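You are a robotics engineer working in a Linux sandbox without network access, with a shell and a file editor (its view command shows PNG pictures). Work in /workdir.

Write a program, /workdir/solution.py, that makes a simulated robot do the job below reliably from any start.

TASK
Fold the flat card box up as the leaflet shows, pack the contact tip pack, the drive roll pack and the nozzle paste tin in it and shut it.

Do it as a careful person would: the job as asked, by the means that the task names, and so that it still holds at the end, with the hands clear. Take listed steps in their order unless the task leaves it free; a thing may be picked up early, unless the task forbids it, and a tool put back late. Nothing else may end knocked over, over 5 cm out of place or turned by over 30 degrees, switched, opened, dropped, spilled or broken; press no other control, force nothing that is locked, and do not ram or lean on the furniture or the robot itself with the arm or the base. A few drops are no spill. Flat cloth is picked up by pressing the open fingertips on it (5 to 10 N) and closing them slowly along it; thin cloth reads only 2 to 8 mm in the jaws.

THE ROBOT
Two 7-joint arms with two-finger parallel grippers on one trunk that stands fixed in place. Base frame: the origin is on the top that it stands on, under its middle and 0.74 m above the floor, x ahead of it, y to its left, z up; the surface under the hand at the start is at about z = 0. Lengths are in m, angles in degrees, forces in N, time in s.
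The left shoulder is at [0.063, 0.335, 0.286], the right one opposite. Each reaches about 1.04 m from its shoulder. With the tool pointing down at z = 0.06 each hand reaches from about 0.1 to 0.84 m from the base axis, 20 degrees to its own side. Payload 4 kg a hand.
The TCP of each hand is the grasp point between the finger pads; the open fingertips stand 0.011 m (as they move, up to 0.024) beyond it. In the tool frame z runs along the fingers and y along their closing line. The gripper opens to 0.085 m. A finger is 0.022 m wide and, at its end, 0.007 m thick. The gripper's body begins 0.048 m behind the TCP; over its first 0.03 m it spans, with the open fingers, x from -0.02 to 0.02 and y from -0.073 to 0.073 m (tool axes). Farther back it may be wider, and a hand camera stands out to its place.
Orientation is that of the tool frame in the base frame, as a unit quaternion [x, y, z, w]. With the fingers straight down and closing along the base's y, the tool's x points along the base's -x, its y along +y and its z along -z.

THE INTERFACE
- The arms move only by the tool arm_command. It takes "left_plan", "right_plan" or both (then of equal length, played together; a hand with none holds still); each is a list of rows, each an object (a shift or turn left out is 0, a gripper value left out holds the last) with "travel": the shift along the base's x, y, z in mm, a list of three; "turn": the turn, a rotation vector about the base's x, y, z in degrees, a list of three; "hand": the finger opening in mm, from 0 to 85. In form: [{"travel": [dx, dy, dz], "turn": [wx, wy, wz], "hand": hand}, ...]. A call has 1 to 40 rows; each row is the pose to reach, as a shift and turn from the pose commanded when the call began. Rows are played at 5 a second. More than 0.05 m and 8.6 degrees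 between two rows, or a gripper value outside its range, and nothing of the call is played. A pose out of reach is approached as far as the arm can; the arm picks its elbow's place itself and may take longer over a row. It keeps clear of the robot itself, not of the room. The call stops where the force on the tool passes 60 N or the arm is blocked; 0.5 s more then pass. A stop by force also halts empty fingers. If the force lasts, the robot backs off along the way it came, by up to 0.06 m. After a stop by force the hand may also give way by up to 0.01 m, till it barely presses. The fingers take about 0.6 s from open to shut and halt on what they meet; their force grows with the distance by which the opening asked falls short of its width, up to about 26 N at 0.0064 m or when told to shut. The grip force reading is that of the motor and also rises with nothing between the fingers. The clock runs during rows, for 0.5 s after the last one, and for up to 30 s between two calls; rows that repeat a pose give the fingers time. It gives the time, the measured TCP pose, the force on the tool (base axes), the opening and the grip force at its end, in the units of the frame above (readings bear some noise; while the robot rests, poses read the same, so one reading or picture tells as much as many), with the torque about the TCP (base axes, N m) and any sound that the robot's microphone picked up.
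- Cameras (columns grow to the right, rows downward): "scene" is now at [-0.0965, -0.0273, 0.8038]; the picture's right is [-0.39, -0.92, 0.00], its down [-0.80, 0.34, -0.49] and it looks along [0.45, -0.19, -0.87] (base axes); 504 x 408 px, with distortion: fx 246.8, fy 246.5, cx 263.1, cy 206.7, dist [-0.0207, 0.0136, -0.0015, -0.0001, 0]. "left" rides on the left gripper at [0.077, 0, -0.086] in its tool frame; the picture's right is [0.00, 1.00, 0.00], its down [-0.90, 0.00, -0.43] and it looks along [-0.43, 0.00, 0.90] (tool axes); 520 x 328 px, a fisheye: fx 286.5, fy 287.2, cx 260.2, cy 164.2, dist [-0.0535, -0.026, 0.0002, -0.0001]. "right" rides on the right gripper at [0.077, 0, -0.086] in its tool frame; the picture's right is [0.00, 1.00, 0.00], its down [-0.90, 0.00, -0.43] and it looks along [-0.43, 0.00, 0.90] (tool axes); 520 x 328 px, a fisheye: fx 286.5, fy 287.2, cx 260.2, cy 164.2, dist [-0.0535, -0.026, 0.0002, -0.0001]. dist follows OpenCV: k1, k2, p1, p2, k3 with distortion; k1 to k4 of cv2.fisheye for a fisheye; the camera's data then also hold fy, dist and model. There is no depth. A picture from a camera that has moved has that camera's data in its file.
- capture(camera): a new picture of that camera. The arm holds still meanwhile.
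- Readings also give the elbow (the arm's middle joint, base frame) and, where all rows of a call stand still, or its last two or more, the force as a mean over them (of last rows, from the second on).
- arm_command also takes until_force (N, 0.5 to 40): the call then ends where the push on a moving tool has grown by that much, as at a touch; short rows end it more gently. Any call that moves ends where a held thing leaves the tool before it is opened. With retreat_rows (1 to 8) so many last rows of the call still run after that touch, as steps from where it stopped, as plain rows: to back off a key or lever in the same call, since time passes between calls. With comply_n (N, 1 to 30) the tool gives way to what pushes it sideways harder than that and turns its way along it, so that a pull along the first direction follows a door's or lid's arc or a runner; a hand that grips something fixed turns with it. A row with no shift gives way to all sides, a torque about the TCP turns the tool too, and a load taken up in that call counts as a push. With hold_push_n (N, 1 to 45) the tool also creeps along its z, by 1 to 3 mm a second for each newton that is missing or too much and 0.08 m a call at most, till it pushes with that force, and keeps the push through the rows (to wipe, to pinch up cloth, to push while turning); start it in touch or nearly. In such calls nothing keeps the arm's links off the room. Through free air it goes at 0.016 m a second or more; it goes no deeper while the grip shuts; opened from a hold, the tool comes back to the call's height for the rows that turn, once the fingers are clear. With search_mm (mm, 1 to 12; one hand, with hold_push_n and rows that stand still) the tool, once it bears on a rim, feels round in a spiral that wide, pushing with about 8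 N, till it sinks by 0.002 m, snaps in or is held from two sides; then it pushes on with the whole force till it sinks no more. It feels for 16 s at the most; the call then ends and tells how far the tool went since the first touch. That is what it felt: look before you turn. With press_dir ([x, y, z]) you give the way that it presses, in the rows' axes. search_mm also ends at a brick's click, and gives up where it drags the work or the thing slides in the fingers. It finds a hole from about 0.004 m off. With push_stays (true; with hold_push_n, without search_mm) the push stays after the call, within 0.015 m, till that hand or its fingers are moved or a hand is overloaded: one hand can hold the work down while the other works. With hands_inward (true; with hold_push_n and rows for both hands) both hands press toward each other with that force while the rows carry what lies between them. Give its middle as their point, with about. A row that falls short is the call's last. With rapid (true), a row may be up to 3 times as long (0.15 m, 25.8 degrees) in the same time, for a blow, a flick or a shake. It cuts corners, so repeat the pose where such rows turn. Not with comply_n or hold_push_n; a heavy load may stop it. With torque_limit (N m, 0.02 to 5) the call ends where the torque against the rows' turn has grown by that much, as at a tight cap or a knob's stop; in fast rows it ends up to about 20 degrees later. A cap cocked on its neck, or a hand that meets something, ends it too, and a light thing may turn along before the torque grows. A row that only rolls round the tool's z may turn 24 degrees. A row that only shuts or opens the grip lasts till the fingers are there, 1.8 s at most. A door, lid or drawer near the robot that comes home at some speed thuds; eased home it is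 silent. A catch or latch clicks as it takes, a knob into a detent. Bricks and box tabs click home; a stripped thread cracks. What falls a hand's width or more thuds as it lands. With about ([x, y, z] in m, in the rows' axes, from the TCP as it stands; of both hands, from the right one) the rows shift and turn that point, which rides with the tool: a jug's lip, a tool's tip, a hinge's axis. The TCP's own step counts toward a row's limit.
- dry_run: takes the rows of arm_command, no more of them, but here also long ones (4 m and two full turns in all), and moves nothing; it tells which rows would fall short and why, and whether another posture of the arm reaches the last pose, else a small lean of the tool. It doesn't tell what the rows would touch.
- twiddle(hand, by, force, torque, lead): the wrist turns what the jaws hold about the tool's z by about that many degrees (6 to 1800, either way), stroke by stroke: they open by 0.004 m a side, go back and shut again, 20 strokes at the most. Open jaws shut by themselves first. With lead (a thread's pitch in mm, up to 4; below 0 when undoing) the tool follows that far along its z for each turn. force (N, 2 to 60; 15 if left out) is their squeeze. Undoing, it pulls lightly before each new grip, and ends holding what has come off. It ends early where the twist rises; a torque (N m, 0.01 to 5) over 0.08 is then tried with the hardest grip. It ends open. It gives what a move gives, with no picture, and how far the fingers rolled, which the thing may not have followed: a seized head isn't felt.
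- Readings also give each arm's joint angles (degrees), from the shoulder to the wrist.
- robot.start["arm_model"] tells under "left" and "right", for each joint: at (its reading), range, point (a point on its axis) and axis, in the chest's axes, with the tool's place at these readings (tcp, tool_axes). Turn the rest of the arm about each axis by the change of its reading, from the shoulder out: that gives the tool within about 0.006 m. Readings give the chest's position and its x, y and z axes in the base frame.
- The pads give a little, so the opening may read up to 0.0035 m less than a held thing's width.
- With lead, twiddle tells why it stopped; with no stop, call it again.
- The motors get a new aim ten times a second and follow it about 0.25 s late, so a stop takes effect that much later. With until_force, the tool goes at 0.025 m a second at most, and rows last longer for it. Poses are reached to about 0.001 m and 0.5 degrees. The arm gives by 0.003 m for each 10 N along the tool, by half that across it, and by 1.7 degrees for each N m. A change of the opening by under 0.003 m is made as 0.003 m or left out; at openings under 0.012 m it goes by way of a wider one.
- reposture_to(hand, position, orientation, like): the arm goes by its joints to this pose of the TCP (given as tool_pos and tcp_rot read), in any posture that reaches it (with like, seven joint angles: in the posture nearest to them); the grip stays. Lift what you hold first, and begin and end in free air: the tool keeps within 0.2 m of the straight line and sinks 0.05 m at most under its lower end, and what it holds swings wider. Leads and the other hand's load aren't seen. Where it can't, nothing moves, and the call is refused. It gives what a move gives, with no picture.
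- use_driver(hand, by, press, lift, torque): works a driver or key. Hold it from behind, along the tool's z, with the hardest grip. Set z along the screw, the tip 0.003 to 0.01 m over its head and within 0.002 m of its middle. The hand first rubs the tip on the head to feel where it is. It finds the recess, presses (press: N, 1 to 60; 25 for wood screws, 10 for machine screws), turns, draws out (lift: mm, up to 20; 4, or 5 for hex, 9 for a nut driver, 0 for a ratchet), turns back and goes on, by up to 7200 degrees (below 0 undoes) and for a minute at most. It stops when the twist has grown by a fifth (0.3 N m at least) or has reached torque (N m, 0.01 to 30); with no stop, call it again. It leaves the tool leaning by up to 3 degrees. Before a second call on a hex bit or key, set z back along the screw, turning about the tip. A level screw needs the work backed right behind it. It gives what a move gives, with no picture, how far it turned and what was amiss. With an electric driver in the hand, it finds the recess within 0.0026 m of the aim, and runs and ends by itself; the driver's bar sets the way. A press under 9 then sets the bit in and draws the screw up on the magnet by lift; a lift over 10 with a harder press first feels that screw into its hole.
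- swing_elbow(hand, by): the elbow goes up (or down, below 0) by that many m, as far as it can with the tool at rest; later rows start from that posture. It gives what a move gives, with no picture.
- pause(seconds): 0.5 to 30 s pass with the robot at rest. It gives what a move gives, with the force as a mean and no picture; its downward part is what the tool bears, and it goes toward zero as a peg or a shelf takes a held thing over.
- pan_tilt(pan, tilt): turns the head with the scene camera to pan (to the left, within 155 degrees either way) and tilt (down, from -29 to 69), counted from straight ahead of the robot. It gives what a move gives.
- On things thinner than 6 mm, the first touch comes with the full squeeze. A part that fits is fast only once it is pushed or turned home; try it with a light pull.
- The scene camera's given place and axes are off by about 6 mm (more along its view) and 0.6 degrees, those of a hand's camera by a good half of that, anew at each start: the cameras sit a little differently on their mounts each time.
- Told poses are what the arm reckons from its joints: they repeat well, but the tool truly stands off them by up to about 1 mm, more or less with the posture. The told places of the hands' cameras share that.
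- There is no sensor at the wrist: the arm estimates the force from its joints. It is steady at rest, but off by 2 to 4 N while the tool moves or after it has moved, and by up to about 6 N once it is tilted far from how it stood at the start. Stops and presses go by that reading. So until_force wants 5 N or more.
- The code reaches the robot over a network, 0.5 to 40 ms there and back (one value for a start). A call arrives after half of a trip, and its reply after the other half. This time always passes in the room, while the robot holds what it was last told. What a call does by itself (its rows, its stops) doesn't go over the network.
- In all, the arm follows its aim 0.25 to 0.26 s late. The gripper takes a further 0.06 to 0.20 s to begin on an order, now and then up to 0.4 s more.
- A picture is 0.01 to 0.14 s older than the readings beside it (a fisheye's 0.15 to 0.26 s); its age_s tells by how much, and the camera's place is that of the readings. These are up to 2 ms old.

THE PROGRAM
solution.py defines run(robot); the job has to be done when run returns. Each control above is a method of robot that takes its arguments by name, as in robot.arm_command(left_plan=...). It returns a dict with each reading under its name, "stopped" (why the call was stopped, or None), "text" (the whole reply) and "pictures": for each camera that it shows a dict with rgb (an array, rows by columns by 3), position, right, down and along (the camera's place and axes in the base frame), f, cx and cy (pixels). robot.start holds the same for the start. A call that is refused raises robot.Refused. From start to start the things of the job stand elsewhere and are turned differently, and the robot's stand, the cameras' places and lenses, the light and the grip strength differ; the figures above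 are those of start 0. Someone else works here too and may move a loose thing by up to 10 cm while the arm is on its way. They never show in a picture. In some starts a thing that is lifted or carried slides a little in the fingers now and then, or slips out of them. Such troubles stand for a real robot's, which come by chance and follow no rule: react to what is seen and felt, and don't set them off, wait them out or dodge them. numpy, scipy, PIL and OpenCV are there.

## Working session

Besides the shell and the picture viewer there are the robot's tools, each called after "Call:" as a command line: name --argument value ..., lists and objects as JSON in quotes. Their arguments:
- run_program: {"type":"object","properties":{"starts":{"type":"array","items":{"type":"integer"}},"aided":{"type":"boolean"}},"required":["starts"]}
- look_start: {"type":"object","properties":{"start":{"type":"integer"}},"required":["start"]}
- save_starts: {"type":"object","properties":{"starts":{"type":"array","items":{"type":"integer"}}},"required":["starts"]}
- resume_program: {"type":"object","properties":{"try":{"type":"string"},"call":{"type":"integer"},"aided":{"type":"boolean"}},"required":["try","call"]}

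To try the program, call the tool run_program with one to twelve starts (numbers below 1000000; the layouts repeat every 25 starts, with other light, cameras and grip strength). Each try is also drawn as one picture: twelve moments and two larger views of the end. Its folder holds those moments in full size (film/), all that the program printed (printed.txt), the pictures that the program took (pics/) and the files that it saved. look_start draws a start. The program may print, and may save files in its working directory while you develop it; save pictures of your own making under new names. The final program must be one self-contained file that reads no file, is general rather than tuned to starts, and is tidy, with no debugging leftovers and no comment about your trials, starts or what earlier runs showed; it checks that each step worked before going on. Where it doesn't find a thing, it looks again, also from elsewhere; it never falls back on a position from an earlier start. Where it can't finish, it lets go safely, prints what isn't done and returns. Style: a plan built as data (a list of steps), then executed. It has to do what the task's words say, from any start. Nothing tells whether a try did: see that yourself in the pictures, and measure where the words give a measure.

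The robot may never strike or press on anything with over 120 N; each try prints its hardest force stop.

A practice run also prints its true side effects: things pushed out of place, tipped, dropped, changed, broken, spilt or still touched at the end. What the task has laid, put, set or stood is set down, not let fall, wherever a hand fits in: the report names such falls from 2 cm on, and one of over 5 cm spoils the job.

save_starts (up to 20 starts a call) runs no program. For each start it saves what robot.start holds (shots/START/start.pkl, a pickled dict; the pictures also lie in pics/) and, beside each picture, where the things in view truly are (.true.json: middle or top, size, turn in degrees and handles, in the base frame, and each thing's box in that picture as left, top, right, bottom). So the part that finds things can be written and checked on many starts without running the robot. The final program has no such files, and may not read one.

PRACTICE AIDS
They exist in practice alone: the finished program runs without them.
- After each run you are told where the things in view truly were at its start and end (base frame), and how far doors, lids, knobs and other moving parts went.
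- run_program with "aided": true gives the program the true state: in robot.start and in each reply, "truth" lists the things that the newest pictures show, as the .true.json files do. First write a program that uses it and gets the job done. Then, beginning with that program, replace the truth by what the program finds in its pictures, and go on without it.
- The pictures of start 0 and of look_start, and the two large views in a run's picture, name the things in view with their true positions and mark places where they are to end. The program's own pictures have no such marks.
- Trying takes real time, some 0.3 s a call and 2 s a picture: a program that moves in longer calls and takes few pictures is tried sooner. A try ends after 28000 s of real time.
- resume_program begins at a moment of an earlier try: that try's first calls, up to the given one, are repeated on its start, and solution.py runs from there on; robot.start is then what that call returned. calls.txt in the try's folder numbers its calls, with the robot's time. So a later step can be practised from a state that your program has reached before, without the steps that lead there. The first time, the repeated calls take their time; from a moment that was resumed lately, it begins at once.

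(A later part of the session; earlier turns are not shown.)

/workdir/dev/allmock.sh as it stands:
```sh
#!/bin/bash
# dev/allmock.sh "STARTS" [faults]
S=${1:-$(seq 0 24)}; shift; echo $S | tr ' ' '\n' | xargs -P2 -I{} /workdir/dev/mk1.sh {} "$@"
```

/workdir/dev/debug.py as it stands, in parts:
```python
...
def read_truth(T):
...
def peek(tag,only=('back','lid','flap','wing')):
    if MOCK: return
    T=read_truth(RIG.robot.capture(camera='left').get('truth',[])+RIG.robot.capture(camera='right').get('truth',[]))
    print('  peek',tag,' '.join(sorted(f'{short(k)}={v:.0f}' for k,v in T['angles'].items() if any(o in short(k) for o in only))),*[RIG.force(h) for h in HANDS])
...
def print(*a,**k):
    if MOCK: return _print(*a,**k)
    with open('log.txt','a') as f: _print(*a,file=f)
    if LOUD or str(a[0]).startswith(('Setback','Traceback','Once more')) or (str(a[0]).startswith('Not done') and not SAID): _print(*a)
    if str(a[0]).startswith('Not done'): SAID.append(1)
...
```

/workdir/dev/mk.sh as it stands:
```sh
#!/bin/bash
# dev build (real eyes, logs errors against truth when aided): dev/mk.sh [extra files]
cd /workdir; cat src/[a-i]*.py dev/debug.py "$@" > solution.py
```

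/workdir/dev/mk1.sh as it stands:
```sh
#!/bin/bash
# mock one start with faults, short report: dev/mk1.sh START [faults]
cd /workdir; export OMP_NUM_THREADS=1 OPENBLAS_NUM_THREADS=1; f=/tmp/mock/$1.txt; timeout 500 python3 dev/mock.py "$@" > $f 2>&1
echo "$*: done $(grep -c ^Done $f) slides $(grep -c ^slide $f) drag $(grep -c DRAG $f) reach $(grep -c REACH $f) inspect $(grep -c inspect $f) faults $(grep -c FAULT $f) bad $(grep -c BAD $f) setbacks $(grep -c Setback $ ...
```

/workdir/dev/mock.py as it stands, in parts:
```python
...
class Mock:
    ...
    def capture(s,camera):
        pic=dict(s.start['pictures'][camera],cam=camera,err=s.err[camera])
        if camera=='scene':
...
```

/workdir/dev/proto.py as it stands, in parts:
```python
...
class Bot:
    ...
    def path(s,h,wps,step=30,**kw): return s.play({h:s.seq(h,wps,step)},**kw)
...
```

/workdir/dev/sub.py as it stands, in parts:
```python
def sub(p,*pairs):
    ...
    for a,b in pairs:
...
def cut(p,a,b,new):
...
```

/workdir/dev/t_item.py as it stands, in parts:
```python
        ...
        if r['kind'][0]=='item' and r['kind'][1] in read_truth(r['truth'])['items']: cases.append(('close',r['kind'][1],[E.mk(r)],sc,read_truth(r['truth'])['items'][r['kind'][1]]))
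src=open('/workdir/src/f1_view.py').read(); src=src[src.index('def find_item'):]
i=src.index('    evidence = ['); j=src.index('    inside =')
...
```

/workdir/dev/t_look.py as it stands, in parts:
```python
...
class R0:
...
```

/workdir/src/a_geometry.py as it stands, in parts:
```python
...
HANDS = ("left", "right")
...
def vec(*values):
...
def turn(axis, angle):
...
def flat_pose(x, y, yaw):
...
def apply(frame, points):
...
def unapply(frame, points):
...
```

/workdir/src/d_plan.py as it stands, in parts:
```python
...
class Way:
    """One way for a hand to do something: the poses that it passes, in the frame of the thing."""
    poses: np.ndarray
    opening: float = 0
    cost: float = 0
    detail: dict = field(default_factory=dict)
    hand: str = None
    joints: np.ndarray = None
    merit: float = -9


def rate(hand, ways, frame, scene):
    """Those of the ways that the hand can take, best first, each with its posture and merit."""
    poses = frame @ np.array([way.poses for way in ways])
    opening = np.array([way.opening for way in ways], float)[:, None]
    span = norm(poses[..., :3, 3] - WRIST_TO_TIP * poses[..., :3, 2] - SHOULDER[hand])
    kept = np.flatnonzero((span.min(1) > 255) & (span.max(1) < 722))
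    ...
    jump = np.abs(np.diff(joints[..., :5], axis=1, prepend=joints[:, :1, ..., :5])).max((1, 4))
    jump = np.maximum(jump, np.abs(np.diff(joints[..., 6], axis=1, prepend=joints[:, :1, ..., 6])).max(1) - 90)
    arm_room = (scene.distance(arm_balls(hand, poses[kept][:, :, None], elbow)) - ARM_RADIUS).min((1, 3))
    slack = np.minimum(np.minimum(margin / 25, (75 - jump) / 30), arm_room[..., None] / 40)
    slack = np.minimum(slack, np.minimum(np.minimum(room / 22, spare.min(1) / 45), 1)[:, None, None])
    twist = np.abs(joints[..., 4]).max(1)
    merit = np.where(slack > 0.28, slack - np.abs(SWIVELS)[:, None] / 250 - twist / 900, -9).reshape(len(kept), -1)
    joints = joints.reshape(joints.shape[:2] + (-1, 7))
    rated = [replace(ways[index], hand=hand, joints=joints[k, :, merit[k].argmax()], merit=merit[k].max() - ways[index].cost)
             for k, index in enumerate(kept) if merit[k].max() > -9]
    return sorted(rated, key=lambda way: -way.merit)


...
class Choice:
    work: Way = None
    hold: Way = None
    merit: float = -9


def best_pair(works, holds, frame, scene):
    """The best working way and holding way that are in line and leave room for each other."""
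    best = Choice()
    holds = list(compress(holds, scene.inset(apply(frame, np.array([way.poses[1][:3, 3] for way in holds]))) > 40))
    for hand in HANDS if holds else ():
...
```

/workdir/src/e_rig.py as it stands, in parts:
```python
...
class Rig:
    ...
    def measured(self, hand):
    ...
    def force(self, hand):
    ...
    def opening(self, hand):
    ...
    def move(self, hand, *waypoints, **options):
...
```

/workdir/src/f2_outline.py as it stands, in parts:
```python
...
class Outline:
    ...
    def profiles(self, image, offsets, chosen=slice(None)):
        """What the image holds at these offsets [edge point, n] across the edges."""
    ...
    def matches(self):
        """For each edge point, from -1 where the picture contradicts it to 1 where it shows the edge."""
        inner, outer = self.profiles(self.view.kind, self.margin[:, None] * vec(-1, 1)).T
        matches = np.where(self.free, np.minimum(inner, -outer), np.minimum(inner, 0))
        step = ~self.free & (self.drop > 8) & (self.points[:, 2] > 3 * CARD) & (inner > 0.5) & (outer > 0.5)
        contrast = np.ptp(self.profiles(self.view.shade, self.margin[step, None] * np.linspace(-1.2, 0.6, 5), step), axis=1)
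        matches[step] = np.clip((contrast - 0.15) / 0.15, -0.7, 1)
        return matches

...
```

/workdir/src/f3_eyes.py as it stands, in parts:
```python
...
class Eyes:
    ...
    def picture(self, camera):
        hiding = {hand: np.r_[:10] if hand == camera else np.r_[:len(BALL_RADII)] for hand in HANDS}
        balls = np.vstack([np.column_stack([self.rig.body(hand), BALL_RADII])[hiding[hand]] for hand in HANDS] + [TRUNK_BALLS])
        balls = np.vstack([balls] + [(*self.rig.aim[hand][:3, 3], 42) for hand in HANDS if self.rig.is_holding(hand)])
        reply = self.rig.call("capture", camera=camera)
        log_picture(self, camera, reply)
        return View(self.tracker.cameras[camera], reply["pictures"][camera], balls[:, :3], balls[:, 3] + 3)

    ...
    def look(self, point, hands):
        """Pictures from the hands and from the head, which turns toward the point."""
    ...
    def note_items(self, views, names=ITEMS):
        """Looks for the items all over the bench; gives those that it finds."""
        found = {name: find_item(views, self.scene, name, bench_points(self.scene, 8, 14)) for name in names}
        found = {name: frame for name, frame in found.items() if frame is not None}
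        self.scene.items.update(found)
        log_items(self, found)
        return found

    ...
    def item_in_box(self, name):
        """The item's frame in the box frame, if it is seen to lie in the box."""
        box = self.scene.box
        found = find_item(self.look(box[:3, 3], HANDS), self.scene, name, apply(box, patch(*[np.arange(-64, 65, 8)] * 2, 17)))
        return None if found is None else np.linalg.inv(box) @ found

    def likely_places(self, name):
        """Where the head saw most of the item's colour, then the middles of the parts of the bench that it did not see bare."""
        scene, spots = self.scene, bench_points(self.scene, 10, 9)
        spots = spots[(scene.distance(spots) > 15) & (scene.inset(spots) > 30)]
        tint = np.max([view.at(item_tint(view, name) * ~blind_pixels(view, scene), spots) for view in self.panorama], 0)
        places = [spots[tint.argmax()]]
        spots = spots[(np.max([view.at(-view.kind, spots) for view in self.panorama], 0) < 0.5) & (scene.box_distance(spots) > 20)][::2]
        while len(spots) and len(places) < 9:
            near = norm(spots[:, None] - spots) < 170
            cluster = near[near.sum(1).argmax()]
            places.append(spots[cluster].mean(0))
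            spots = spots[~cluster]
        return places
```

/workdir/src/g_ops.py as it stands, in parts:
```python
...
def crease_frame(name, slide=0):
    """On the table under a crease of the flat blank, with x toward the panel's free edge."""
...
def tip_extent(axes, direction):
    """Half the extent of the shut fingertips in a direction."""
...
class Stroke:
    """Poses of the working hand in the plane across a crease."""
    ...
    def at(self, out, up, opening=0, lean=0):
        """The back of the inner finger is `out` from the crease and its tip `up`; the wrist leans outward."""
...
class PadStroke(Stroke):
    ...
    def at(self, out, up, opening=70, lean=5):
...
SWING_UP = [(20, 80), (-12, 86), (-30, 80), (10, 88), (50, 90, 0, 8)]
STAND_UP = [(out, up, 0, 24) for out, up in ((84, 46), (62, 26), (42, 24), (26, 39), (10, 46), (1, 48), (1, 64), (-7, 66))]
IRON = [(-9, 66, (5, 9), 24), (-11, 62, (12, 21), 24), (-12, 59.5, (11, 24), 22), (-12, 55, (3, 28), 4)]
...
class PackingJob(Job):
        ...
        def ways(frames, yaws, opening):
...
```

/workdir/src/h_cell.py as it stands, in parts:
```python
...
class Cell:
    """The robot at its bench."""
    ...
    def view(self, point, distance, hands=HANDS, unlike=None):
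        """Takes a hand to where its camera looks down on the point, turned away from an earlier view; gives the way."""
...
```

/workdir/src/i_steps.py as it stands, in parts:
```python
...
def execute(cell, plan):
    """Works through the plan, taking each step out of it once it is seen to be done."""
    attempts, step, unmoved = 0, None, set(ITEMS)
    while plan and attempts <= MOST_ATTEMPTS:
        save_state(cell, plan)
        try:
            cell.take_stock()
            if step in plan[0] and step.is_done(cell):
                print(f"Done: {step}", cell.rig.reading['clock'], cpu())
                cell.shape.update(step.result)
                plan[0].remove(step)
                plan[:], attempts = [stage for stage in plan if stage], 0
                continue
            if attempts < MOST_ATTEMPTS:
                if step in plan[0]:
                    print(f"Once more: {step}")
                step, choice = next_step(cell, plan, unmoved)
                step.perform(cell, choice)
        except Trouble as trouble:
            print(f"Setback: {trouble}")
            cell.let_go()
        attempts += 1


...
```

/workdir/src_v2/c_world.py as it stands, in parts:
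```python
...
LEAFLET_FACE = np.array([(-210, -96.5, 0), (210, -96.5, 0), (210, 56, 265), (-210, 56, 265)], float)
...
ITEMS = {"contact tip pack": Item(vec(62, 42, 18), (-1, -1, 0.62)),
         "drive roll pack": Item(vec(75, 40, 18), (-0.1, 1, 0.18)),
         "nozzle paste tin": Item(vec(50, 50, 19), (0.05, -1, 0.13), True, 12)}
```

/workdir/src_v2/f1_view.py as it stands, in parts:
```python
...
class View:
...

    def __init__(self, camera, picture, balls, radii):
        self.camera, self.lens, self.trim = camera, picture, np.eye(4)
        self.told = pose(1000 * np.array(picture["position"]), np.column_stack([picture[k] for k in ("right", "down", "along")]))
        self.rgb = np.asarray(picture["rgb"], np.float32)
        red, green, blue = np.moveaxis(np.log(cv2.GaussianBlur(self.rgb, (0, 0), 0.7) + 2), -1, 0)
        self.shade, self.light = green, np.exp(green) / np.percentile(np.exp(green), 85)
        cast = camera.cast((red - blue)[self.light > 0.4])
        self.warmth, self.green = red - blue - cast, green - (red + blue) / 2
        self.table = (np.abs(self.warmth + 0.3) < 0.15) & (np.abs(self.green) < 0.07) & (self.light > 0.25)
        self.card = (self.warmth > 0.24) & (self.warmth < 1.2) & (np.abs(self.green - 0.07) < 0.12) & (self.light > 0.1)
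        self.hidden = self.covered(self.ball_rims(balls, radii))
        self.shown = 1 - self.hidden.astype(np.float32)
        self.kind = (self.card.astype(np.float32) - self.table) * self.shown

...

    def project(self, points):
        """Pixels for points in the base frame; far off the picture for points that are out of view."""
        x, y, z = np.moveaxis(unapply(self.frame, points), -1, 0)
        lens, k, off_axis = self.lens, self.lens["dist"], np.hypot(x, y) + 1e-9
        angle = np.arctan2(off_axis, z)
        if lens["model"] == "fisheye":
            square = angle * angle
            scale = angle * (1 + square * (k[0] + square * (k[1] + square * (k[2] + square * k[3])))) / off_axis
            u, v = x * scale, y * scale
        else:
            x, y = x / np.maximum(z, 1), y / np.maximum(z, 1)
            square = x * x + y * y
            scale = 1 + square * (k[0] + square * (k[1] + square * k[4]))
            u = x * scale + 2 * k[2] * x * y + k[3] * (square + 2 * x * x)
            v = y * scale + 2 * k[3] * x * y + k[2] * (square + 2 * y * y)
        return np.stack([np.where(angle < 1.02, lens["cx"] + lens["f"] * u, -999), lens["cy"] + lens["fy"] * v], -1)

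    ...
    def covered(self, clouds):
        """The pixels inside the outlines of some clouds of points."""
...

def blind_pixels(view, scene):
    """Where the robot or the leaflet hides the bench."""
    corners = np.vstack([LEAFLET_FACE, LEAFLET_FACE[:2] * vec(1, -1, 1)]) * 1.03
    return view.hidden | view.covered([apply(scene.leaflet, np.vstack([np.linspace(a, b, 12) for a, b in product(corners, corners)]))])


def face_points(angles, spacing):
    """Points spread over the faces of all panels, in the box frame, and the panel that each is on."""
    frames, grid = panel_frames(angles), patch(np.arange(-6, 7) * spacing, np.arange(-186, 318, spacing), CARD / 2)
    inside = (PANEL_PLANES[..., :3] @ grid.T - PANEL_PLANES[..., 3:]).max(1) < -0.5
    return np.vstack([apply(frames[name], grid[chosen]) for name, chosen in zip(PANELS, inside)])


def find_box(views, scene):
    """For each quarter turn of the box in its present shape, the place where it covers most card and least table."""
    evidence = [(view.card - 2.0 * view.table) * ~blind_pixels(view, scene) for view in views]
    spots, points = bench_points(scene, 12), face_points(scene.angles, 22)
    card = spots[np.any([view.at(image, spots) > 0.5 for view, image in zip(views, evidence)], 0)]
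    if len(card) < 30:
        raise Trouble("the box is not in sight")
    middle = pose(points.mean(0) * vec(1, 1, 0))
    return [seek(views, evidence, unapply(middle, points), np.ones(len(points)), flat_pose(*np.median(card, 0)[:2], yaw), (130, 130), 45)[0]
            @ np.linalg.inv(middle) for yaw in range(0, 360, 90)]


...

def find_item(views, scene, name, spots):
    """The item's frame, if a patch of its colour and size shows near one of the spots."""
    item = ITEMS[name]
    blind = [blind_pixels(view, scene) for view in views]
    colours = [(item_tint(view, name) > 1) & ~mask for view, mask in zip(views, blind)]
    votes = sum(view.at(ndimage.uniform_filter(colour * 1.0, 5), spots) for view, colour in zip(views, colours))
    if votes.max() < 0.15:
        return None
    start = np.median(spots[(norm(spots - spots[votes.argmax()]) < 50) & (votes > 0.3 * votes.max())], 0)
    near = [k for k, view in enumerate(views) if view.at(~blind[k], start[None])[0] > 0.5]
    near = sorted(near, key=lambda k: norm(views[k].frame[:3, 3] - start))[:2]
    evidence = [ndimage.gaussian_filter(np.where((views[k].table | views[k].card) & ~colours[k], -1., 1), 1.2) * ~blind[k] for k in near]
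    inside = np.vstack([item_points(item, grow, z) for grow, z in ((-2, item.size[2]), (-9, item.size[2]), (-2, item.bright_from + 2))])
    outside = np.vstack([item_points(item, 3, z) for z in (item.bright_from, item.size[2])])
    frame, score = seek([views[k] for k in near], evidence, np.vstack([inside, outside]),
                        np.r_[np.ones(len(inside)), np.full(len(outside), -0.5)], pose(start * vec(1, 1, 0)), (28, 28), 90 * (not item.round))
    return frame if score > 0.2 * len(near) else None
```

View /workdir/pics/v.png

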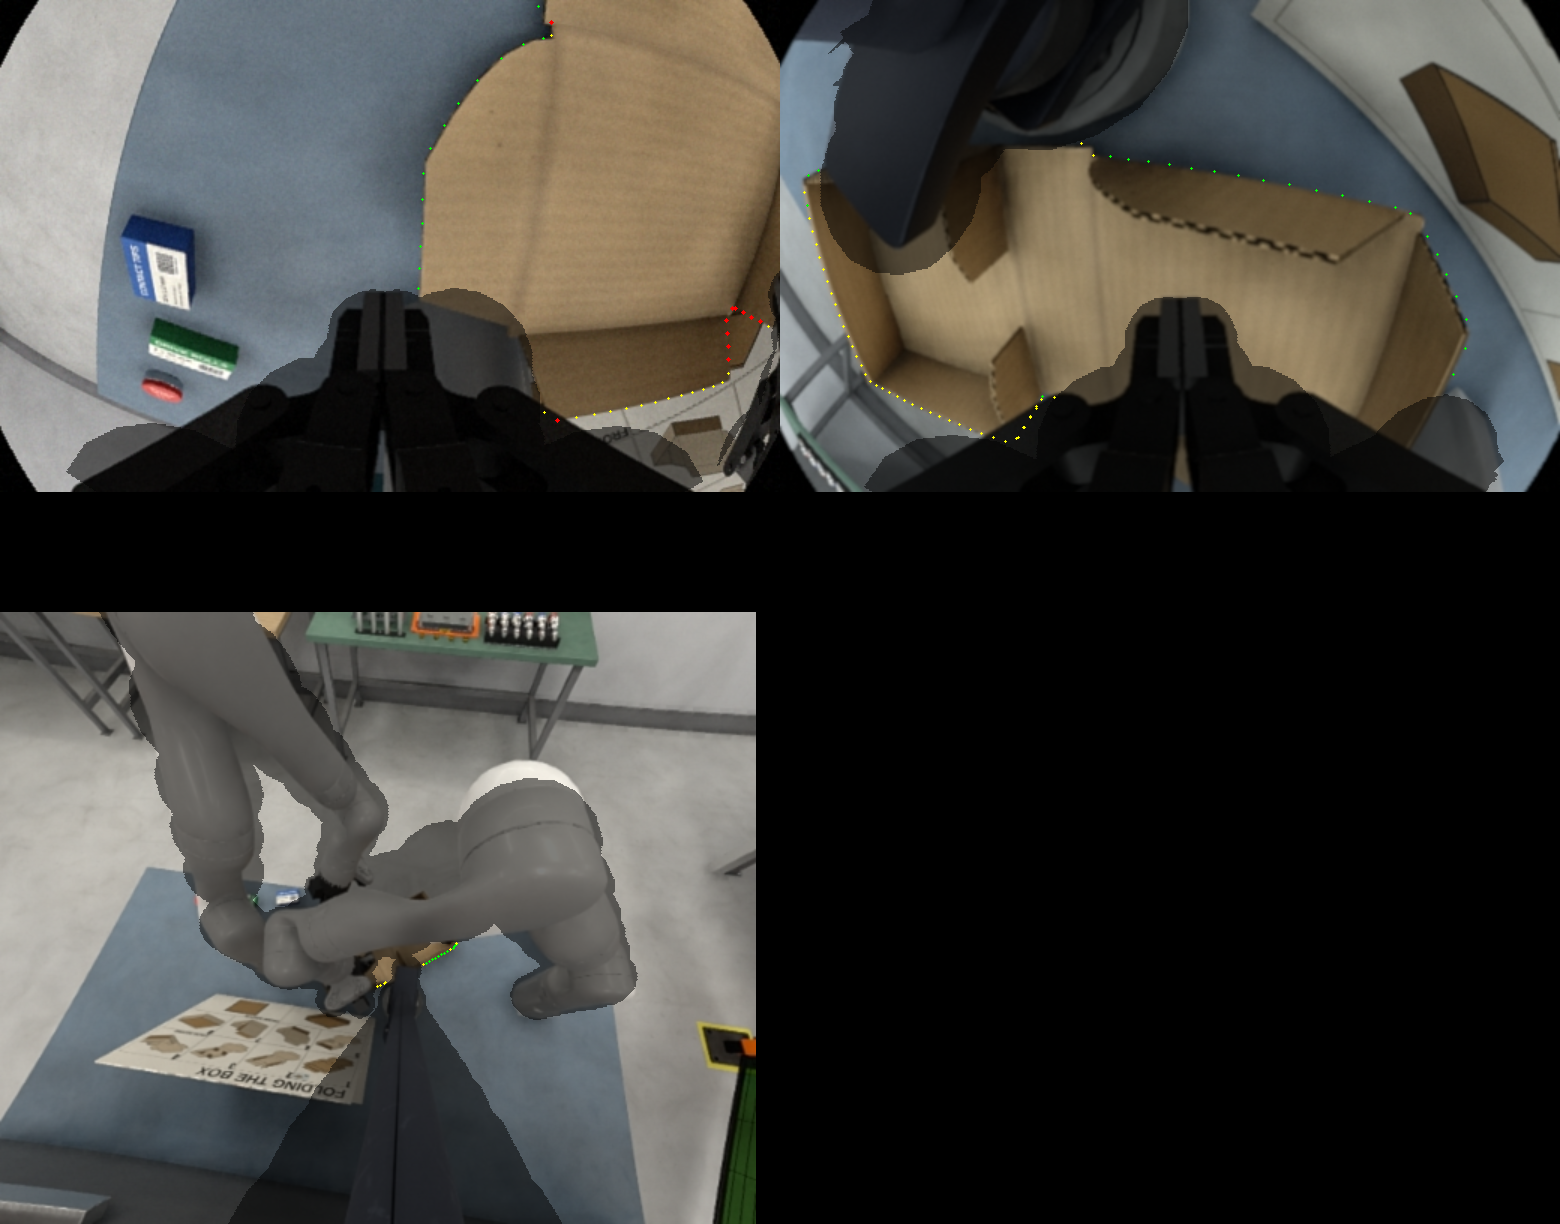

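```bash
cd /workdir && cat dev/e.py; grep -n "" runs/077_start10/calls.txt | awk -F'[ ,]+' '1' | sed -n '1,2p'; grep -nE " (47[0-9]|48[0-9])\.[0-9]" runs/077_start10/calls.txt | cut -c1-120
```

```text
def exp(robot):
    global RIG,LOUD
    LOUD=True
    cell=Cell(robot); rig=RIG=cell.rig
    T=read_truth(robot.capture(camera='left').get('truth',[])+robot.capture(camera='right').get('truth',[])+robot.capture(camera='scene').get('truth',[]))
    hand=min(HANDS,key=lambda h:rig.force(h)[2]); box=T['box']@flat_pose(0,OFF,0)
    x=unapply(box,rig.aim[hand][:3,3])[0]
    frame=crease_frame('front',round(x/15)*15); 
    if abs(frame[0,3]-x)>8: frame=crease_frame('front',-round(x/15)*15)
    stroke=Stroke(Way(None,0,0,{'frame':frame,'axes':(box@frame)[:3,:3].T@rig.aim[hand][:3,:3]}),box)
    W=('front','top','inner')
    def pk(tag):
        peek(tag,W); print('      at',unapply(stroke.frame,rig.measured(hand)[:3,3])[::2]-(7,tip_extent(stroke.axes,Z)),'F',rig.force(hand)@stroke.frame[:3,:3],'w',round(rig.opening(hand),1))
    pk('start')
    rig.move(hand, stroke.at(118, 6))
    rig.move(hand, stroke.at(103, 6), *arc(stroke, (0, -20), 96, np.arange(20, 66, 5)), step=8)
    def go(*pts,**k): rig.move(hand,*[stroke.at(*p) for p in pts],**k); pk(pts[-1])
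    go((20,80),(-12,86),(-30,80),step=12)
    go((10,88),(50,90,0,8),(84,80,0,16),(84,46,0,24),(62,26,0,24),step=16)
    go((42,24,0,24),(26,39,0,24),(10,46,0,24),(1,48,0,24),step=8)
    go((1,64,0,24),(-7,66,0,24),step=6)
    for out,up,lean,fo,fz in IRON:
        rig.move(hand,rig.loaded(hand,stroke.at(out,up,0,lean)[0],fo*stroke.out+fz*Z),step=4); pk((out,up,fo,fz))
    rig.wait(3); pk('dwell')
    for part in PARTS:
        rig.push(hand,*[stroke.at(*p) for p in part],limit=32); pk(part[-1])
    def astride(up, opening):
        return stroke.at(-10.5 - opening / 2, up, opening)
    rig.move(hand, *[(stroke.at(*point)[0], 0) for point in SQUEEZE], step=8); pk('squeezed')
    for opening in (7, 5, 8):
        rig.move(hand, *[astride(20, opening)] * 4, astride(11, opening), astride(11, opening), step=3)
        pk(('lock',opening))
        if rig.heard.count("click") >= 2:
            break
        rig.move(hand, *[astride(14, 15)] * 2, astride(20, 15))
    rig.move(hand, *[astride(14, 30)] * 2, astride(85, 30)); pk('end')
    rig.move(hand,stroke.at(-12,85,0)); rig.move(hand,stroke.at(-12,40,0),step=6,until_force=8); pk('until')
OFF=0
IRON=[(-8,65,22,-4,-10),(-9,60,14,-4,-24),(-10,56,2,-2,-28)]
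PARTS=[[(-16,59)],[(-17,60,24),(-17,60,48),(-17,60,70)],[(-17,59,70,20)],[(-18,59,54,20),(-24,58,44,20)],[(-38,54,46,16),(-47,49,48,13)],ROLL_DOWN[:3],ROLL_DOWN[3:]]
_run=exp
1:1 2.2 s pan_tilt
2:2 3.2 s pause
298:298 470.6 s arm_command
299:299 471.7 s arm_command
300:300 476.6 s arm_command
301:301 480.4 s arm_command
302:302 481.3 s arm_command
303:303 485.6 s arm_command
304:304 487.6 s arm_command
305:305 489.3 s arm_command
```

```bash
cd /workdir && cat > dev/e.py <<'EOF'
def exp(robot):
    global RIG,LOUD
    LOUD=True
    cell=Cell(robot); rig=RIG=cell.rig
    T=read_truth(robot.capture(camera='left').get('truth',[])+robot.capture(camera='right').get('truth',[])+robot.capture(camera='scene').get('truth',[]))
    hand=min(HANDS,key=lambda h:rig.force(h)[2]); box=T['box']@flat_pose(0,OFF,0)
    x=unapply(box,rig.aim[hand][:3,3])[0]
    frame=crease_frame('front',round(x/15)*15); 
    if abs(frame[0,3]-x)>8: frame=crease_frame('front',-round(x/15)*15)
    stroke=Stroke(Way(None,0,0,{'frame':frame,'axes':turn(Y,-LEAN0)@(box@frame)[:3,:3].T@rig.aim[hand][:3,:3]}),box)
    W=('front','top','inner')
    def pk(tag):
        peek(tag,W); print('      at',unapply(stroke.frame,rig.measured(hand)[:3,3])[::2]-(7,tip_extent(stroke.axes,Z)),'F',rig.force(hand)@stroke.frame[:3,:3],'w',round(rig.opening(hand),1))
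    pk('start')
    def go(*pts,**k): rig.move(hand,*[stroke.at(*p) for p in pts],**k); pk(pts[-1])
    for P in PATHS:
        for p in P: go(p,step=8)
OFF=0; LEAN0=16
PATHS=[[(out,up,0,24) for out,up in((84,46),(72,35),(62,26),(56,25),(50,25),(45,24),(62,26),(84,46),(84,20),(66,8),(56,8),(48,10),(44,15),(39,22),(32,29),(23,36),(11,44),(1,48))]]
_run=exp
EOF
dev/mk.sh dev/e.py
```

```text
(no output)
```

Call:
resume_program --try "077_start10" --call 302 --aided true

```text
start 10: the program ran to its end; ended at 501 s after 59 calls; force stops 0; side effects: spares box is still touched; spares box roll is still touched; picture: runs/078_start10/film.png
truly, at the start (base frame, m): flat card box middle [0.27, -0.39, 0.002], turned 70.0 degrees; contact tip pack middle [0.36, -0.639, 0.009], turned 122.0 degrees; flat card box inside top [0.269, -0.389, 0.003], turned 70.0 degrees; drive roll pack middle [0.469, -0.545, 0.009], turned -60.0 degrees; nozzle paste tin middle [0.459, -0.68, 0.01], turned -27.0 degrees; leaflet middle [0.546, -0.211, 0.133], turned -66.0 degrees; flat card box left front ear middle [0.328, -0.531, 0.002], turned to -0.0 degrees (shut 90.0, open 0.0); flat card box inner wall middle [0.423, -0.445, 0.002], turned to -0.0 degrees (shut 90.0, open 0.0); flat card box wall top middle [0.395, -0.435, 0.002], turned to -0.0 degrees (shut 90.0, open 0.0); flat card box front wall middle [0.367, -0.425, 0.002], turned to -0.0 degrees (shut 90.0, open 0.0); flat card box left side middle [0.232, -0.496, 0.002], turned to -0.0 degrees (shut 90.0, open 0.0); flat card box right front ear middle [0.405, -0.318, 0.002], turned to -0.0 degrees (shut 90.0, open 0.0); flat card box right side middle [0.309, -0.283, 0.002], turned to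 -0.0 degrees (shut 90.0, open 0.0); flat card box right back ear middle [0.212, -0.249, 0.002], turned to 0.0 degrees (shut 90.0, open 0.0)
truly, at the end (base frame, m): flat card box middle [0.192, -0.204, 0.001], turned 43.0 degrees; contact tip pack middle [0.36, -0.639, 0.009], turned 122.0 degrees; drive roll pack middle [0.469, -0.545, 0.009], turned -60.0 degrees; nozzle paste tin middle [0.459, -0.68, 0.01], turned -27.0 degrees; flat card box wall top middle [0.243, -0.259, 0.058], turned to 6.9 degrees (shut 90.0, open 0.0); flat card box inner wall middle [0.231, -0.247, 0.082], turned to 31.8 degrees (shut 90.0, open 0.0); flat card box front wall middle [0.243, -0.26, 0.028], turned to 90.6 degrees (shut 90.0, open 0.0); flat card box left back ear middle [0.102, -0.189, 0.027], turned to 93.2 degrees (shut 90.0, open 0.0); flat card box right front ear middle [0.282, -0.218, 0.028], turned to 93.7 degrees (shut 90.0, open 0.0); flat card box right back ear middle [0.185, -0.112, 0.028], turned to 92.5 degrees (shut 90.0, open 0.0); flat card box back wall middle [0.122, -0.128, 0.001], turned to 0.2 degrees (shut 90.0, open 0.0); flat card box left front ear middle [0.199, -0.295, 0.027], turned to 92.6 degrees (shut 90.0, open 0.0); flat card box left side middle [0.129, -0.262, 0.028], turned to 91.4 degrees (shut 90.0, open 0.0); flat card box right side middle [0.255, -0.145, 0.028], turned to 90.8 degrees (shut 90.0, open 0.0); flat card box lid middle [0.055, -0.056, 0.002], turned to -0.2 degrees (shut 90.0, open 0.0); flat card box left lid wing middle [-0.022, -0.123, 0.002], turned to 0.0 degrees (shut 90.0, open 0.0)
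truly, parts that move: flat card box left front ear turns from 90 (shut) to 0 (open) degrees: -0 at the start, -71.6 to 172.1 on the way, 92.6 at the end; flat card box inner wall turns from 90 (shut) to 0 (open) degrees: -0 at the start, -0 to 69.6 on the way, 31.8 at the end; flat card box wall top turns from 90 (shut) to 0 (open) degrees: -0 at the start, -0 to 17.2 on the way, 6.9 at the end; flat card box front wall turns from 90 (shut) to 0 (open) degrees: -0 at the start, -0.1 to 90.6 on the way, 90.6 at the end; flat card box left side turns from 90 (shut) to 0 (open) degrees: -0 at the start, -0 to 158.9 on the way, 91.4 at the end; flat card box right front ear turns from 90 (shut) to 0 (open) degrees: -0 at the start, -75.1 to 172.1 on the way, 93.7 at the end; flat card box right side turns from 90 (shut) to 0 (open) degrees: -0 at the start, -0 to 160 on the way, 90.8 at the end; flat card box right back ear turns from 90 (shut) to 0 (open) degrees: 0 at the start, -75.1 to 172.1 on the way, 92.5 at the end
  peek start front=34 inner=32 top=7 [ 0.2  4.1 34.5] [0.3 0.7 1.1]
      at [84.3 81.9] F [-0.3  0.7  1.1] w 0.0
  peek (84, 46, 0, 24) front=34 inner=32 top=7 [-0.2  4.1 34.4] [ 1.7  2.  -1. ]
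      at [83.7 43.4] F [-0.3  2.6 -1. ] w 0.0
  peek (72, 35, 0, 24) front=34 inner=32 top=7 [-0.1  4.  34.4] [ 1.3  0.5 -0.9]
      at [71.6 32.4] F [ 0.5  1.3 -0.9] w 0.0
  peek (62, 26, 0, 24) front=30 inner=48 top=11 [-0.1  4.  34.4] [ 0.5 -2.4  1.9]
      at [61.5 23.9] F [ 2.1 -1.2  1.9] w 0.0
  peek (56, 25, 0, 24) front=30 inner=54 top=12 [ 0.1  4.  34.5] [ 0.  -2.3  1.4]
      at [55.3 22.9] F [ 1.7 -1.5  1.4] w 0.0
  peek (50, 25, 0, 24) front=32 inner=53 top=13 [ 0.1  4.2 34.6] [ 3.3 -9.1  5. ]
      at [53.  24.4] F [ 9.  -3.6  5. ] w 0.0
  peek (45, 24, 0, 24) front=33 inner=52 top=13 [-0.3  4.5 34.7] [  7.  -14.8  11. ]
      at [52.1 25.7] F [15.7 -4.7 11. ] w 0.0
  peek (62, 26, 0, 24) front=31 inner=47 top=11 [-0.2  4.6 34.8] [-1.5  0.4  0.5]
      at [61.7 23.4] F [-1.3 -0.8  0.5] w 0.0
  peek (84, 46, 0, 24) front=34 inner=32 top=7 [-0.2  4.4 34.7] [ 2.1  1.1 -1. ]
      at [83.2 43.5] F [ 0.6  2.3 -1. ] w 0.0
  peek (84, 20, 0, 24) front=34 inner=32 top=7 [-0.2  4.4 34.7] [ 1.5  0.9 -0.7]
      at [83.3 17.3] F [ 0.3  1.7 -0.7] w 0.0
  peek (66, 8, 0, 24) front=37 inner=43 top=10 [-0.2  4.4 34.6] [ 2.3 -0.2 -0.4]
      at [64.8  5.3] F [ 1.7  1.6 -0.4] w 0.0
  peek (56, 8, 0, 24) front=44 inner=43 top=10 [-0.2  4.4 34.7] [ 2.3 -0.3 -0.3]
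      at [55.3  5.9] F [ 1.8  1.5 -0.3] w 0.0
  peek (48, 10, 0, 24) front=48 inner=44 top=10 [-0.3  4.3 34.7] [ 1.6  1.4 -1.4]
      at [47.5  6.9] F [ 0.   2.1 -1.4] w 0.0
  peek (44, 15, 0, 24) front=51 inner=42 top=9 [-0.3  4.3 34.8] [ 2.2  1.5 -1.9]
      at [43.5 12.6] F [ 0.4  2.6 -1.9] w 0.0
  peek (39, 22, 0, 24) front=54 inner=41 top=9 [-0.2  4.3 34.8] [ 2.2  2.2 -1.4]
      at [37.8 19. ] F [-0.2  3.1 -1.4] w 0.0
  peek (32, 29, 0, 24) front=57 inner=40 top=9 [-0.3  4.3 34.7] [ 3.4  3.  -1.2]
      at [31.2 26.6] F [ 0.   4.5 -1.2] w 0.0
  peek (23, 36, 0, 24) front=68 inner=32 top=7 [-0.3  4.4 34.8] [ 2.7  0.7 -3.2]
      at [22.4 33. ] F [ 1.3  2.5 -3.2] w 0.0
  peek (11, 44, 0, 24) front=82 inner=32 top=7 [-0.3  4.4 34.6] [ 1.3  0.1 -1.7]
      at [10.3 41.6] F [ 0.8  1.  -1.7] w 0.0
  peek (1, 48, 0, 24) front=91 inner=32 top=7 [-0.2  4.3 34.7] [ 4.  -4.2 -3.3]
      at [ 2.2 45. ] F [ 5.8  0.2 -3.3] w 0.0
```

```bash
cd /workdir && export OMP_NUM_THREADS=1 OPENBLAS_NUM_THREADS=1 && python3 - <<'EOF'
import sys; sys.path.insert(0,'dev')
from sub import *
sub('src/g_ops.py',
("((84, 46), (62, 26), (42, 24), (26, 39), (10, 46), (1, 48), (1, 64), (-7, 66))","((84, 46), (82, 20), (66, 8), (50, 9), (39, 22), (23, 36), (11, 44), (1, 48), (1, 64), (-7, 66))"))
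sub('src/f1_view.py',
("def __init__(self, camera, picture, balls, radii):\n        self.camera, self.lens, self.trim = camera, picture, np.eye(4)",
 "def __init__(self, camera, picture, scene, balls, radii):\n        self.camera, self.lens, self.scene, self.trim = camera, picture, scene, np.eye(4)"),
("""    def project(self, points):""",'''    def leaflet_pixels(self):
        corners = np.vstack([LEAFLET_FACE, LEAFLET_FACE[:2] * vec(1, -1, 1)]) * 1.03
        return self.covered([apply(self.scene.leaflet, np.vstack([np.linspace(a, b, 12) for a, b in product(corners, corners)]))])

    def blind_pixels(self):
        """Where the robot or the leaflet hides the bench."""
        return self.hidden | self.leaflet_pixels()

    @cached_property
    def backdrop(self):
        """Like kind, but without the card that the leaflet's drawings show."""
        return np.where(self.leaflet_pixels() & self.card, 0, self.kind)

    def project(self, points):'''),
("blind_pixels(view, scene) for view in views]\n    spots","view.blind_pixels() for view in views]\n    spots"),
("[blind_pixels(view, scene) for view in views]","[view.blind_pixels() for view in views]"),
("def find_item(views, scene, name, spots)","def find_item(views, name, spots)"))
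cut('src/f1_view.py','def blind_pixels(view, scene):','def face_points','')
sub('src/f2_outline.py',
("matches = np.where(self.free, np.minimum(inner, -outer), np.minimum(inner, 0))",
 "matches = np.minimum(inner, -self.profiles(self.view.backdrop, self.margin[:, None])[:, 0] * self.free)"))
sub('src/f3_eyes.py',
('reply["pictures"][camera], balls','reply["pictures"][camera], self.scene, balls'),
("find_item(views, self.scene, name,","find_item(views, name,"),
("find_item(self.look(box[:3, 3], HANDS), self.scene, name,","find_item(self.look(box[:3, 3], HANDS), name,"),
("~blind_pixels(view, scene)","~view.blind_pixels()"))
sub('src/d_plan.py',
("merit=merit[k].max() - ways[index].cost)","merit=merit[k].max() - ways[index].toll)"),
("""    merit: float = -9


def rate(""",'''    merit: float = -9

    @property
    def toll(self):
        return self.cost + 0.15 * self.detail.get("failures", 0)


def rate('''),
("""    hold: Way = None
    merit: float = -9
""",'''    hold: Way = None
    merit: float = -9

    def shun(self):
        """Makes these ways dearer, so that another try tends to go differently."""
        for way in filter(None, (self.work, self.hold)):
            way.detail["failures"] = way.detail.get("failures", 0) + 1
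'''))
sub('src/i_steps.py',
("attempts, step, unmoved = 0, None, set(ITEMS)","attempts, step, choice, unmoved = 0, None, None, set(ITEMS)"),
("""                    print(f"Once more: {step}")
""","""                    print(f"Once more: {step}")
                    choice.shun()
"""))
EOF
grep -n "blind_pixels\|find_item(" src/*; python3 dev/t_look.py runs/077_start1 52 55 61 68 72
```

```text
src/f1_view.py:46:    def blind_pixels(self):
src/f1_view.py:174:    evidence = [(view.card - 2.0 * view.table) * ~view.blind_pixels() for view in views]
src/f1_view.py:199:def find_item(views, name, spots):
src/f1_view.py:202:    blind = [view.blind_pixels() for view in views]
src/f3_eyes.py:135:        found = {name: find_item(views, name, bench_points(self.scene, 8, 14)) for name in names}
src/f3_eyes.py:166:        found = find_item(self.look(box[:3, 3], HANDS), name, apply(box, patch(*[np.arange(-64, 65, 8)] * 2, 17)))
src/f3_eyes.py:173:        tint = np.max([view.at(item_tint(view, name) * ~view.blind_pixels(), spots) for view in self.panorama], 0)
  look 52 t873 1x1 m0.91 sd1.0 err [ 0.7 -0.2] 0.3
  cpu 0.1
  look 55 t912 1x1 m0.92 sd1.0 err [ 0.9 -0.2] 0.3
  cpu 0.1
  look 61 t990 1x1 m0.91 sd1.0 err [ 0.9 -0.4] 0.4
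  cpu 0.1
  look 68 t1093 1x1 m0.91 sd1.2 err [ 0.5 -0.4] 0.2 Rwing 33(32) c14
  cpu 0.8
  look 72 t1149 1x1 m0.93 sd1.0 err [0.5 0.6] 0.2
  cpu 0.1
```

```bash
cd /workdir && dev/mk.sh && dev/allmock.sh "1 16" box=0.02 item=0.03 slip=0.1 fold=0.15
```

```text
16 box=0.02 item=0.03 slip=0.1 fold=0.15: done 16 slides 10 drag 0 reach 0 inspect 0 faults 15 bad 0 setbacks 1 |  |  mock ok 805 calls 975 s; cpu 83 inside 3
1 box=0.02 item=0.03 slip=0.1 fold=0.15: done 12 slides 9 drag 1 reach 0 inspect 2 faults 14 bad 0 setbacks 9 |  pack the contact tip pack |  mock ok 674 calls 872 s; cpu 86 inside 0
```

Call:
run_program --starts '[101,102,103,104,105,108,109,111,112,115,116,118]' --aided true

```text
start 101: the program ran to its end; ended at 1119 s after 767 calls; force stops 0; side effects: none; picture: runs/079_start101/film.png
truly, at the start (base frame, m): flat card box middle [0.166, 0.147, 0.002], turned 174.0 degrees; contact tip pack middle [0.255, 0.374, 0.009], turned -73.0 degrees; flat card box inside top [0.166, 0.146, 0.003], turned 174.0 degrees; drive roll pack middle [0.205, 0.482, 0.009], turned -174.0 degrees; nozzle paste tin middle [0.211, 0.615, 0.01], turned 180.0 degrees; flat card box left back ear middle [0.268, 0.034, 0.002], turned to 0.0 degrees (shut 90.0, open 0.0); flat card box left side middle [0.278, 0.136, 0.002], turned to -0.0 degrees (shut 90.0, open 0.0); flat card box left lid wing middle [0.247, -0.066, 0.002], turned to 0.0 degrees (shut 90.0, open 0.0); flat card box back wall middle [0.155, 0.045, 0.002], turned to -0.0 degrees (shut 90.0, open 0.0); flat card box left front ear middle [0.288, 0.238, 0.002], turned to -0.0 degrees (shut 90.0, open 0.0); flat card box lid middle [0.145, -0.053, 0.002], turned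 to 0.0 degrees (shut 90.0, open 0.0); flat card box lid flap middle [0.136, -0.146, 0.002], turned to 0.0 degrees (shut 90.0, open 0.0); flat card box front wall middle [0.176, 0.25, 0.002], turned to -0.0 degrees (shut 90.0, open 0.0); flat card box wall top middle [0.179, 0.28, 0.002], turned to -0.0 degrees (shut 90.0, open 0.0); flat card box right back ear middle [0.043, 0.057, 0.002], turned to 0.0 degrees (shut 90.0, open 0.0); flat card box right lid wing middle [0.043, -0.046, 0.002], turned to 0.0 degrees (shut 90.0, open 0.0)
truly, at the end (base frame, m): flat card box back wall middle [0.253, 0.06, 0.028], turned to 87.6 degrees (shut 90.0, open 0.0); flat card box lid middle [0.203, 0.11, 0.056], turned to 91.6 degrees (shut 90.0, open 0.0); flat card box left lid wing middle [0.258, 0.17, 0.035], turned to 91.5 degrees (shut 90.0, open 0.0); flat card box left side middle [0.258, 0.176, 0.028], turned to 90.7 degrees (shut 90.0, open 0.0); flat card box right lid wing middle [0.143, 0.054, 0.035], turned to 92.3 degrees (shut 90.0, open 0.0); flat card box right side middle [0.137, 0.053, 0.028], turned to 90.5 degrees (shut 90.0, open 0.0)
truly, parts that move: flat card box left back ear turns from 90 (shut) to 0 (open) degrees: 0 at the start, -73.4 to 172.1 on the way, 90.6 at the end; flat card box left side turns from 90 (shut) to 0 (open) degrees: -0 at the start, -0 to 159.5 on the way, 90.7 at the end; flat card box left lid wing turns from 90 (shut) to 0 (open) degrees: 0 at the start, 0 to 156.9 on the way, 91.5 at the end; flat card box back wall turns from 90 (shut) to 0 (open) degrees: -0 at the start, -0.3 to 90.5 on the way, 87.6 at the end; flat card box left front ear turns from 90 (shut) to 0 (open) degrees: -0 at the start, -73.5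 to 172 on the way, 89.6 at the end; flat card box lid turns from 90 (shut) to 0 (open) degrees: 0 at the start, -0.3 to 91.6 on the way, 91.6 at the end; flat card box lid flap turns from 90 (shut) to 0 (open) degrees: 0 at the start, -20.3 to 118.7 on the way, 88.1 at the end; flat card box front wall turns from 90 (shut) to 0 (open) degrees: -0 at the start, -0.1 to 90.5 on the way, 89.5 at the end

start 102: the program ran to its end; ended at 1048 s after 698 calls; force stops 0; side effects: none; picture: runs/079_start102/film.png
truly, at the start (base frame, m): flat card box middle [0.279, -0.358, 0.002], turned 55.0 degrees; contact tip pack middle [0.396, -0.56, 0.009], turned -160.0 degrees; flat card box inside top [0.277, -0.357, 0.003], turned 55.0 degrees; drive roll pack middle [0.522, -0.445, 0.009], turned 44.0 degrees; nozzle paste tin middle [0.575, -0.619, 0.01], turned 76.0 degrees; leaflet middle [0.506, -0.158, 0.133], turned -36.0 degrees; flat card box left front ear middle [0.297, -0.509, 0.002], turned to -0.0 degrees (shut 90.0, open 0.0); flat card box inner wall middle [0.411, -0.452, 0.002], turned to -0.0 degrees (shut 90.0, open 0.0); flat card box wall top middle [0.387, -0.435, 0.002], turned to -0.0 degrees (shut 90.0, open 0.0); flat card box front wall middle [0.363, -0.418, 0.002], turned to -0.0 degrees (shut 90.0, open 0.0); flat card box left side middle [0.213, -0.45, 0.002], turned to -0.0 degrees (shut 90.0, open 0.0); flat card box right side middle [0.344, -0.266, 0.002], turned to -0.0 degrees (shut 90.0, open 0.0); flat card box right back ear middle [0.261, -0.206, 0.002], turned to 0.0 degrees (shut 90.0, open 0.0); flat card box right front ear middle [0.428, -0.325, 0.002], turned to -0.0 degrees (shut 90.0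, open 0.0); flat card box left back ear middle [0.13, -0.391, 0.002], turned to 0.0 degrees (shut 90.0, open 0.0); flat card box right lid wing middle [0.171, -0.156, 0.002], turned to 0.0 degrees (shut 90.0, open 0.0)
truly, at the end (base frame, m): flat card box middle [0.34, -0.338, 0.002], turned 162.0 degrees; flat card box inside top [0.339, -0.34, 0.003], turned 162.0 degrees; flat card box wall top middle [0.363, -0.268, 0.055], turned to 79.9 degrees (shut 90.0, open 0.0); flat card box lid middle [0.337, -0.345, 0.055], turned to 92.0 degrees (shut 90.0, open 0.0); flat card box lid flap middle [0.36, -0.276, 0.033], turned to 87.8 degrees (shut 90.0, open 0.0); flat card box right side middle [0.257, -0.311, 0.028], turned to 90.1 degrees (shut 90.0, open 0.0); flat card box inner wall middle [0.361, -0.272, 0.03], turned to 99.2 degrees (shut 90.0, open 0.0); flat card box front wall middle [0.364, -0.265, 0.028], turned to 89.6 degrees (shut 90.0, open 0.0); leaflet middle [0.506, -0.158, 0.133], turned -36.0 degrees; flat card box back wall middle [0.315, -0.412, 0.028], turned to 87.6 degrees (shut 90.0, open 0.0); flat card box left side middle [0.421, -0.365, 0.028], turned to 90.7 degrees (shut 90.0, open 0.0)
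truly, parts that move: flat card box left front ear turns from 90 (shut) to 0 (open) degrees: -0 at the start, -72 to 172.1 on the way, 89.6 at the end; flat card box inner wall turns from 90 (shut) to 0 (open) degrees: -0 at the start, -0 to 111.6 on the way, 99.2 at the end; flat card box wall top turns from 90 (shut) to 0 (open) degrees: -0 at the start, -0 to 97.1 on the way, 79.9 at the end; flat card box front wall turns from 90 (shut) to 0 (open) degrees: -0 at the start, -0.1 to 91.2 on the way, 89.6 at the end; flat card box left side turns from 90 (shut) to 0 (open) degrees: -0 at the start, -0 to 159 on the way, 90.7 at the end; flat card box right side turns from 90 (shut) to 0 (open) degrees: -0 at the start, -0 to 160.3 on the way, 90.1 at the end; flat card box right back ear turns from 90 (shut) to 0 (open) degrees: 0 at the start, -76.2 to 172.1 on the way, 90.4 at the end; flat card box right front ear turns from 90 (shut) to 0 (open) degrees: -0 at the start, -76.2 to 172.1 on the way, 89.6 at the end

start 103: the program ran to its end; ended at 967 s after 597 calls; force stops 0; side effects: none; picture: runs/079_start103/film.png
truly, at the start (base frame, m): flat card box middle [0.212, -0.255, 0.002], turned 54.0 degrees; contact tip pack middle [0.249, -0.542, 0.009], turned 168.0 degrees; flat card box inside top [0.211, -0.254, 0.003], turned 54.0 degrees; drive roll pack middle [0.441, -0.374, 0.009], turned 118.0 degrees; nozzle paste tin middle [0.384, -0.522, 0.01], turned 131.0 degrees; leaflet middle [0.496, -0.1, 0.133], turned -51.0 degrees; flat card box inner wall middle [0.344, -0.35, 0.002], turned to -0.0 degrees (shut 90.0, open 0.0); flat card box wall top middle [0.32, -0.333, 0.002], turned to -0.0 degrees (shut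 90.0, open 0.0); flat card box front wall middle [0.296, -0.315, 0.002], turned to -0.0 degrees (shut 90.0, open 0.0); flat card box left front ear middle [0.229, -0.406, 0.002], turned to -0.0 degrees (shut 90.0, open 0.0); flat card box right front ear middle [0.361, -0.223, 0.002], turned to -0.0 degrees (shut 90.0, open 0.0); flat card box left side middle [0.146, -0.347, 0.002], turned to -0.0 degrees (shut 90.0, open 0.0); flat card box right side middle [0.278, -0.163, 0.002], turned to -0.0 degrees (shut 90.0, open 0.0)
truly, at the end (base frame, m): flat card box middle [0.269, -0.363, 0.002], turned 18.0 degrees; contact tip pack middle [0.249, -0.54, 0.009], turned 170.0 degrees; drive roll pack middle [0.441, -0.374, 0.009], turned 118.0 degrees; nozzle paste tin middle [0.384, -0.522, 0.01], turned 131.0 degrees; flat card box lid flap middle [0.187, -0.108, 0.07], turned to 69.5 degrees (shut 90.0, open 0.0); flat card box right lid wing middle [0.287, -0.153, 0.048], turned to 91.1 degrees (shut 90.0, open 0.0); flat card box lid middle [0.209, -0.175, 0.028], turned to 10.1 degrees (shut 90.0, open 0.0); flat card box left lid wing middle [0.132, -0.202, 0.048], turned to 91.3 degrees (shut 90.0, open 0.0); leaflet middle [0.496, -0.1, 0.133], turned -51.0 degrees; flat card box back wall middle [0.237, -0.265, 0.005], turned to 6.5 degrees (shut 90.0, open 0.0); flat card box right back ear middle [0.301, -0.277, 0.028], turned to 91.6 degrees (shut 90.0, open 0.0); flat card box left back ear middle [0.193, -0.312, 0.027], turned to 91.7 degrees (shut 90.0, open 0.0); flat card box right side middle [0.351, -0.337, 0.028], turned to 90.9 degrees (shut 90.0, open 0.0)
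truly, parts that move: flat card box inner wall turns from 90 (shut) to 0 (open) degrees: -0 at the start, -0 to 107 on the way, 97.9 at the end; flat card box wall top turns from 90 (shut) to 0 (open) degrees: -0 at the start, -0 to 98.5 on the way, 81.2 at the end; flat card box front wall turns from 90 (shut) to 0 (open) degrees: -0 at the start, -0 to 90.5 on the way, 89.5 at the end; flat card box left front ear turns from 90 (shut) to 0 (open) degrees: -0 at the start, -75.5 to 172 on the way, 89.6 at the end; flat card box right front ear turns from 90 (shut) to 0 (open) degrees: -0 at the start, -72 to 172 on the way, 89.6 at the end; flat card box left side turns from 90 (shut) to 0 (open) degrees: -0 at the start, -0 to 160.1 on the way, 91.3 at the end; flat card box right side turns from 90 (shut) to 0 (open) degrees: -0 at the start, -0 to 159 on the way, 90.9 at the end; flat card box right back ear turns from 90 (shut) to 0 (open) degrees: 0 at the start, -71.9 to 172 on the way, 91.6 at the end
Setback: the contact tip pack is not where it was
Once more: pack the contact tip pack
Setback: the arm stopped in row 3 (right hand): the held thing left the tool; the commanded pose is now the measured one
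Once more: pack the contact tip pack
Setback: the hands cannot get into place to pack the contact tip pack
Once more: pack the contact tip pack
Setback: the hands cannot get into place to pack the contact tip pack
Once more: pack the contact tip pack
Setback: the hands cannot get into place to pack the contact tip pack
Once more: pack the contact tip pack
Setback: the hands cannot get into place to pack the contact tip pack
Once more: pack the contact tip pack
Setback: the hands cannot get into place to pack the contact tip pack
Once more: pack the contact tip pack
Setback: the hands cannot get into place to pack the contact tip pack
Once more: pack the contact tip pack
Setback: the hands cannot get into place to pack the contact tip pack
Not done: pack the contact tip pack

start 104: the program ran to its end; ended at 983 s after 659 calls; force stops 0; side effects: none; picture: runs/079_start104/film.png
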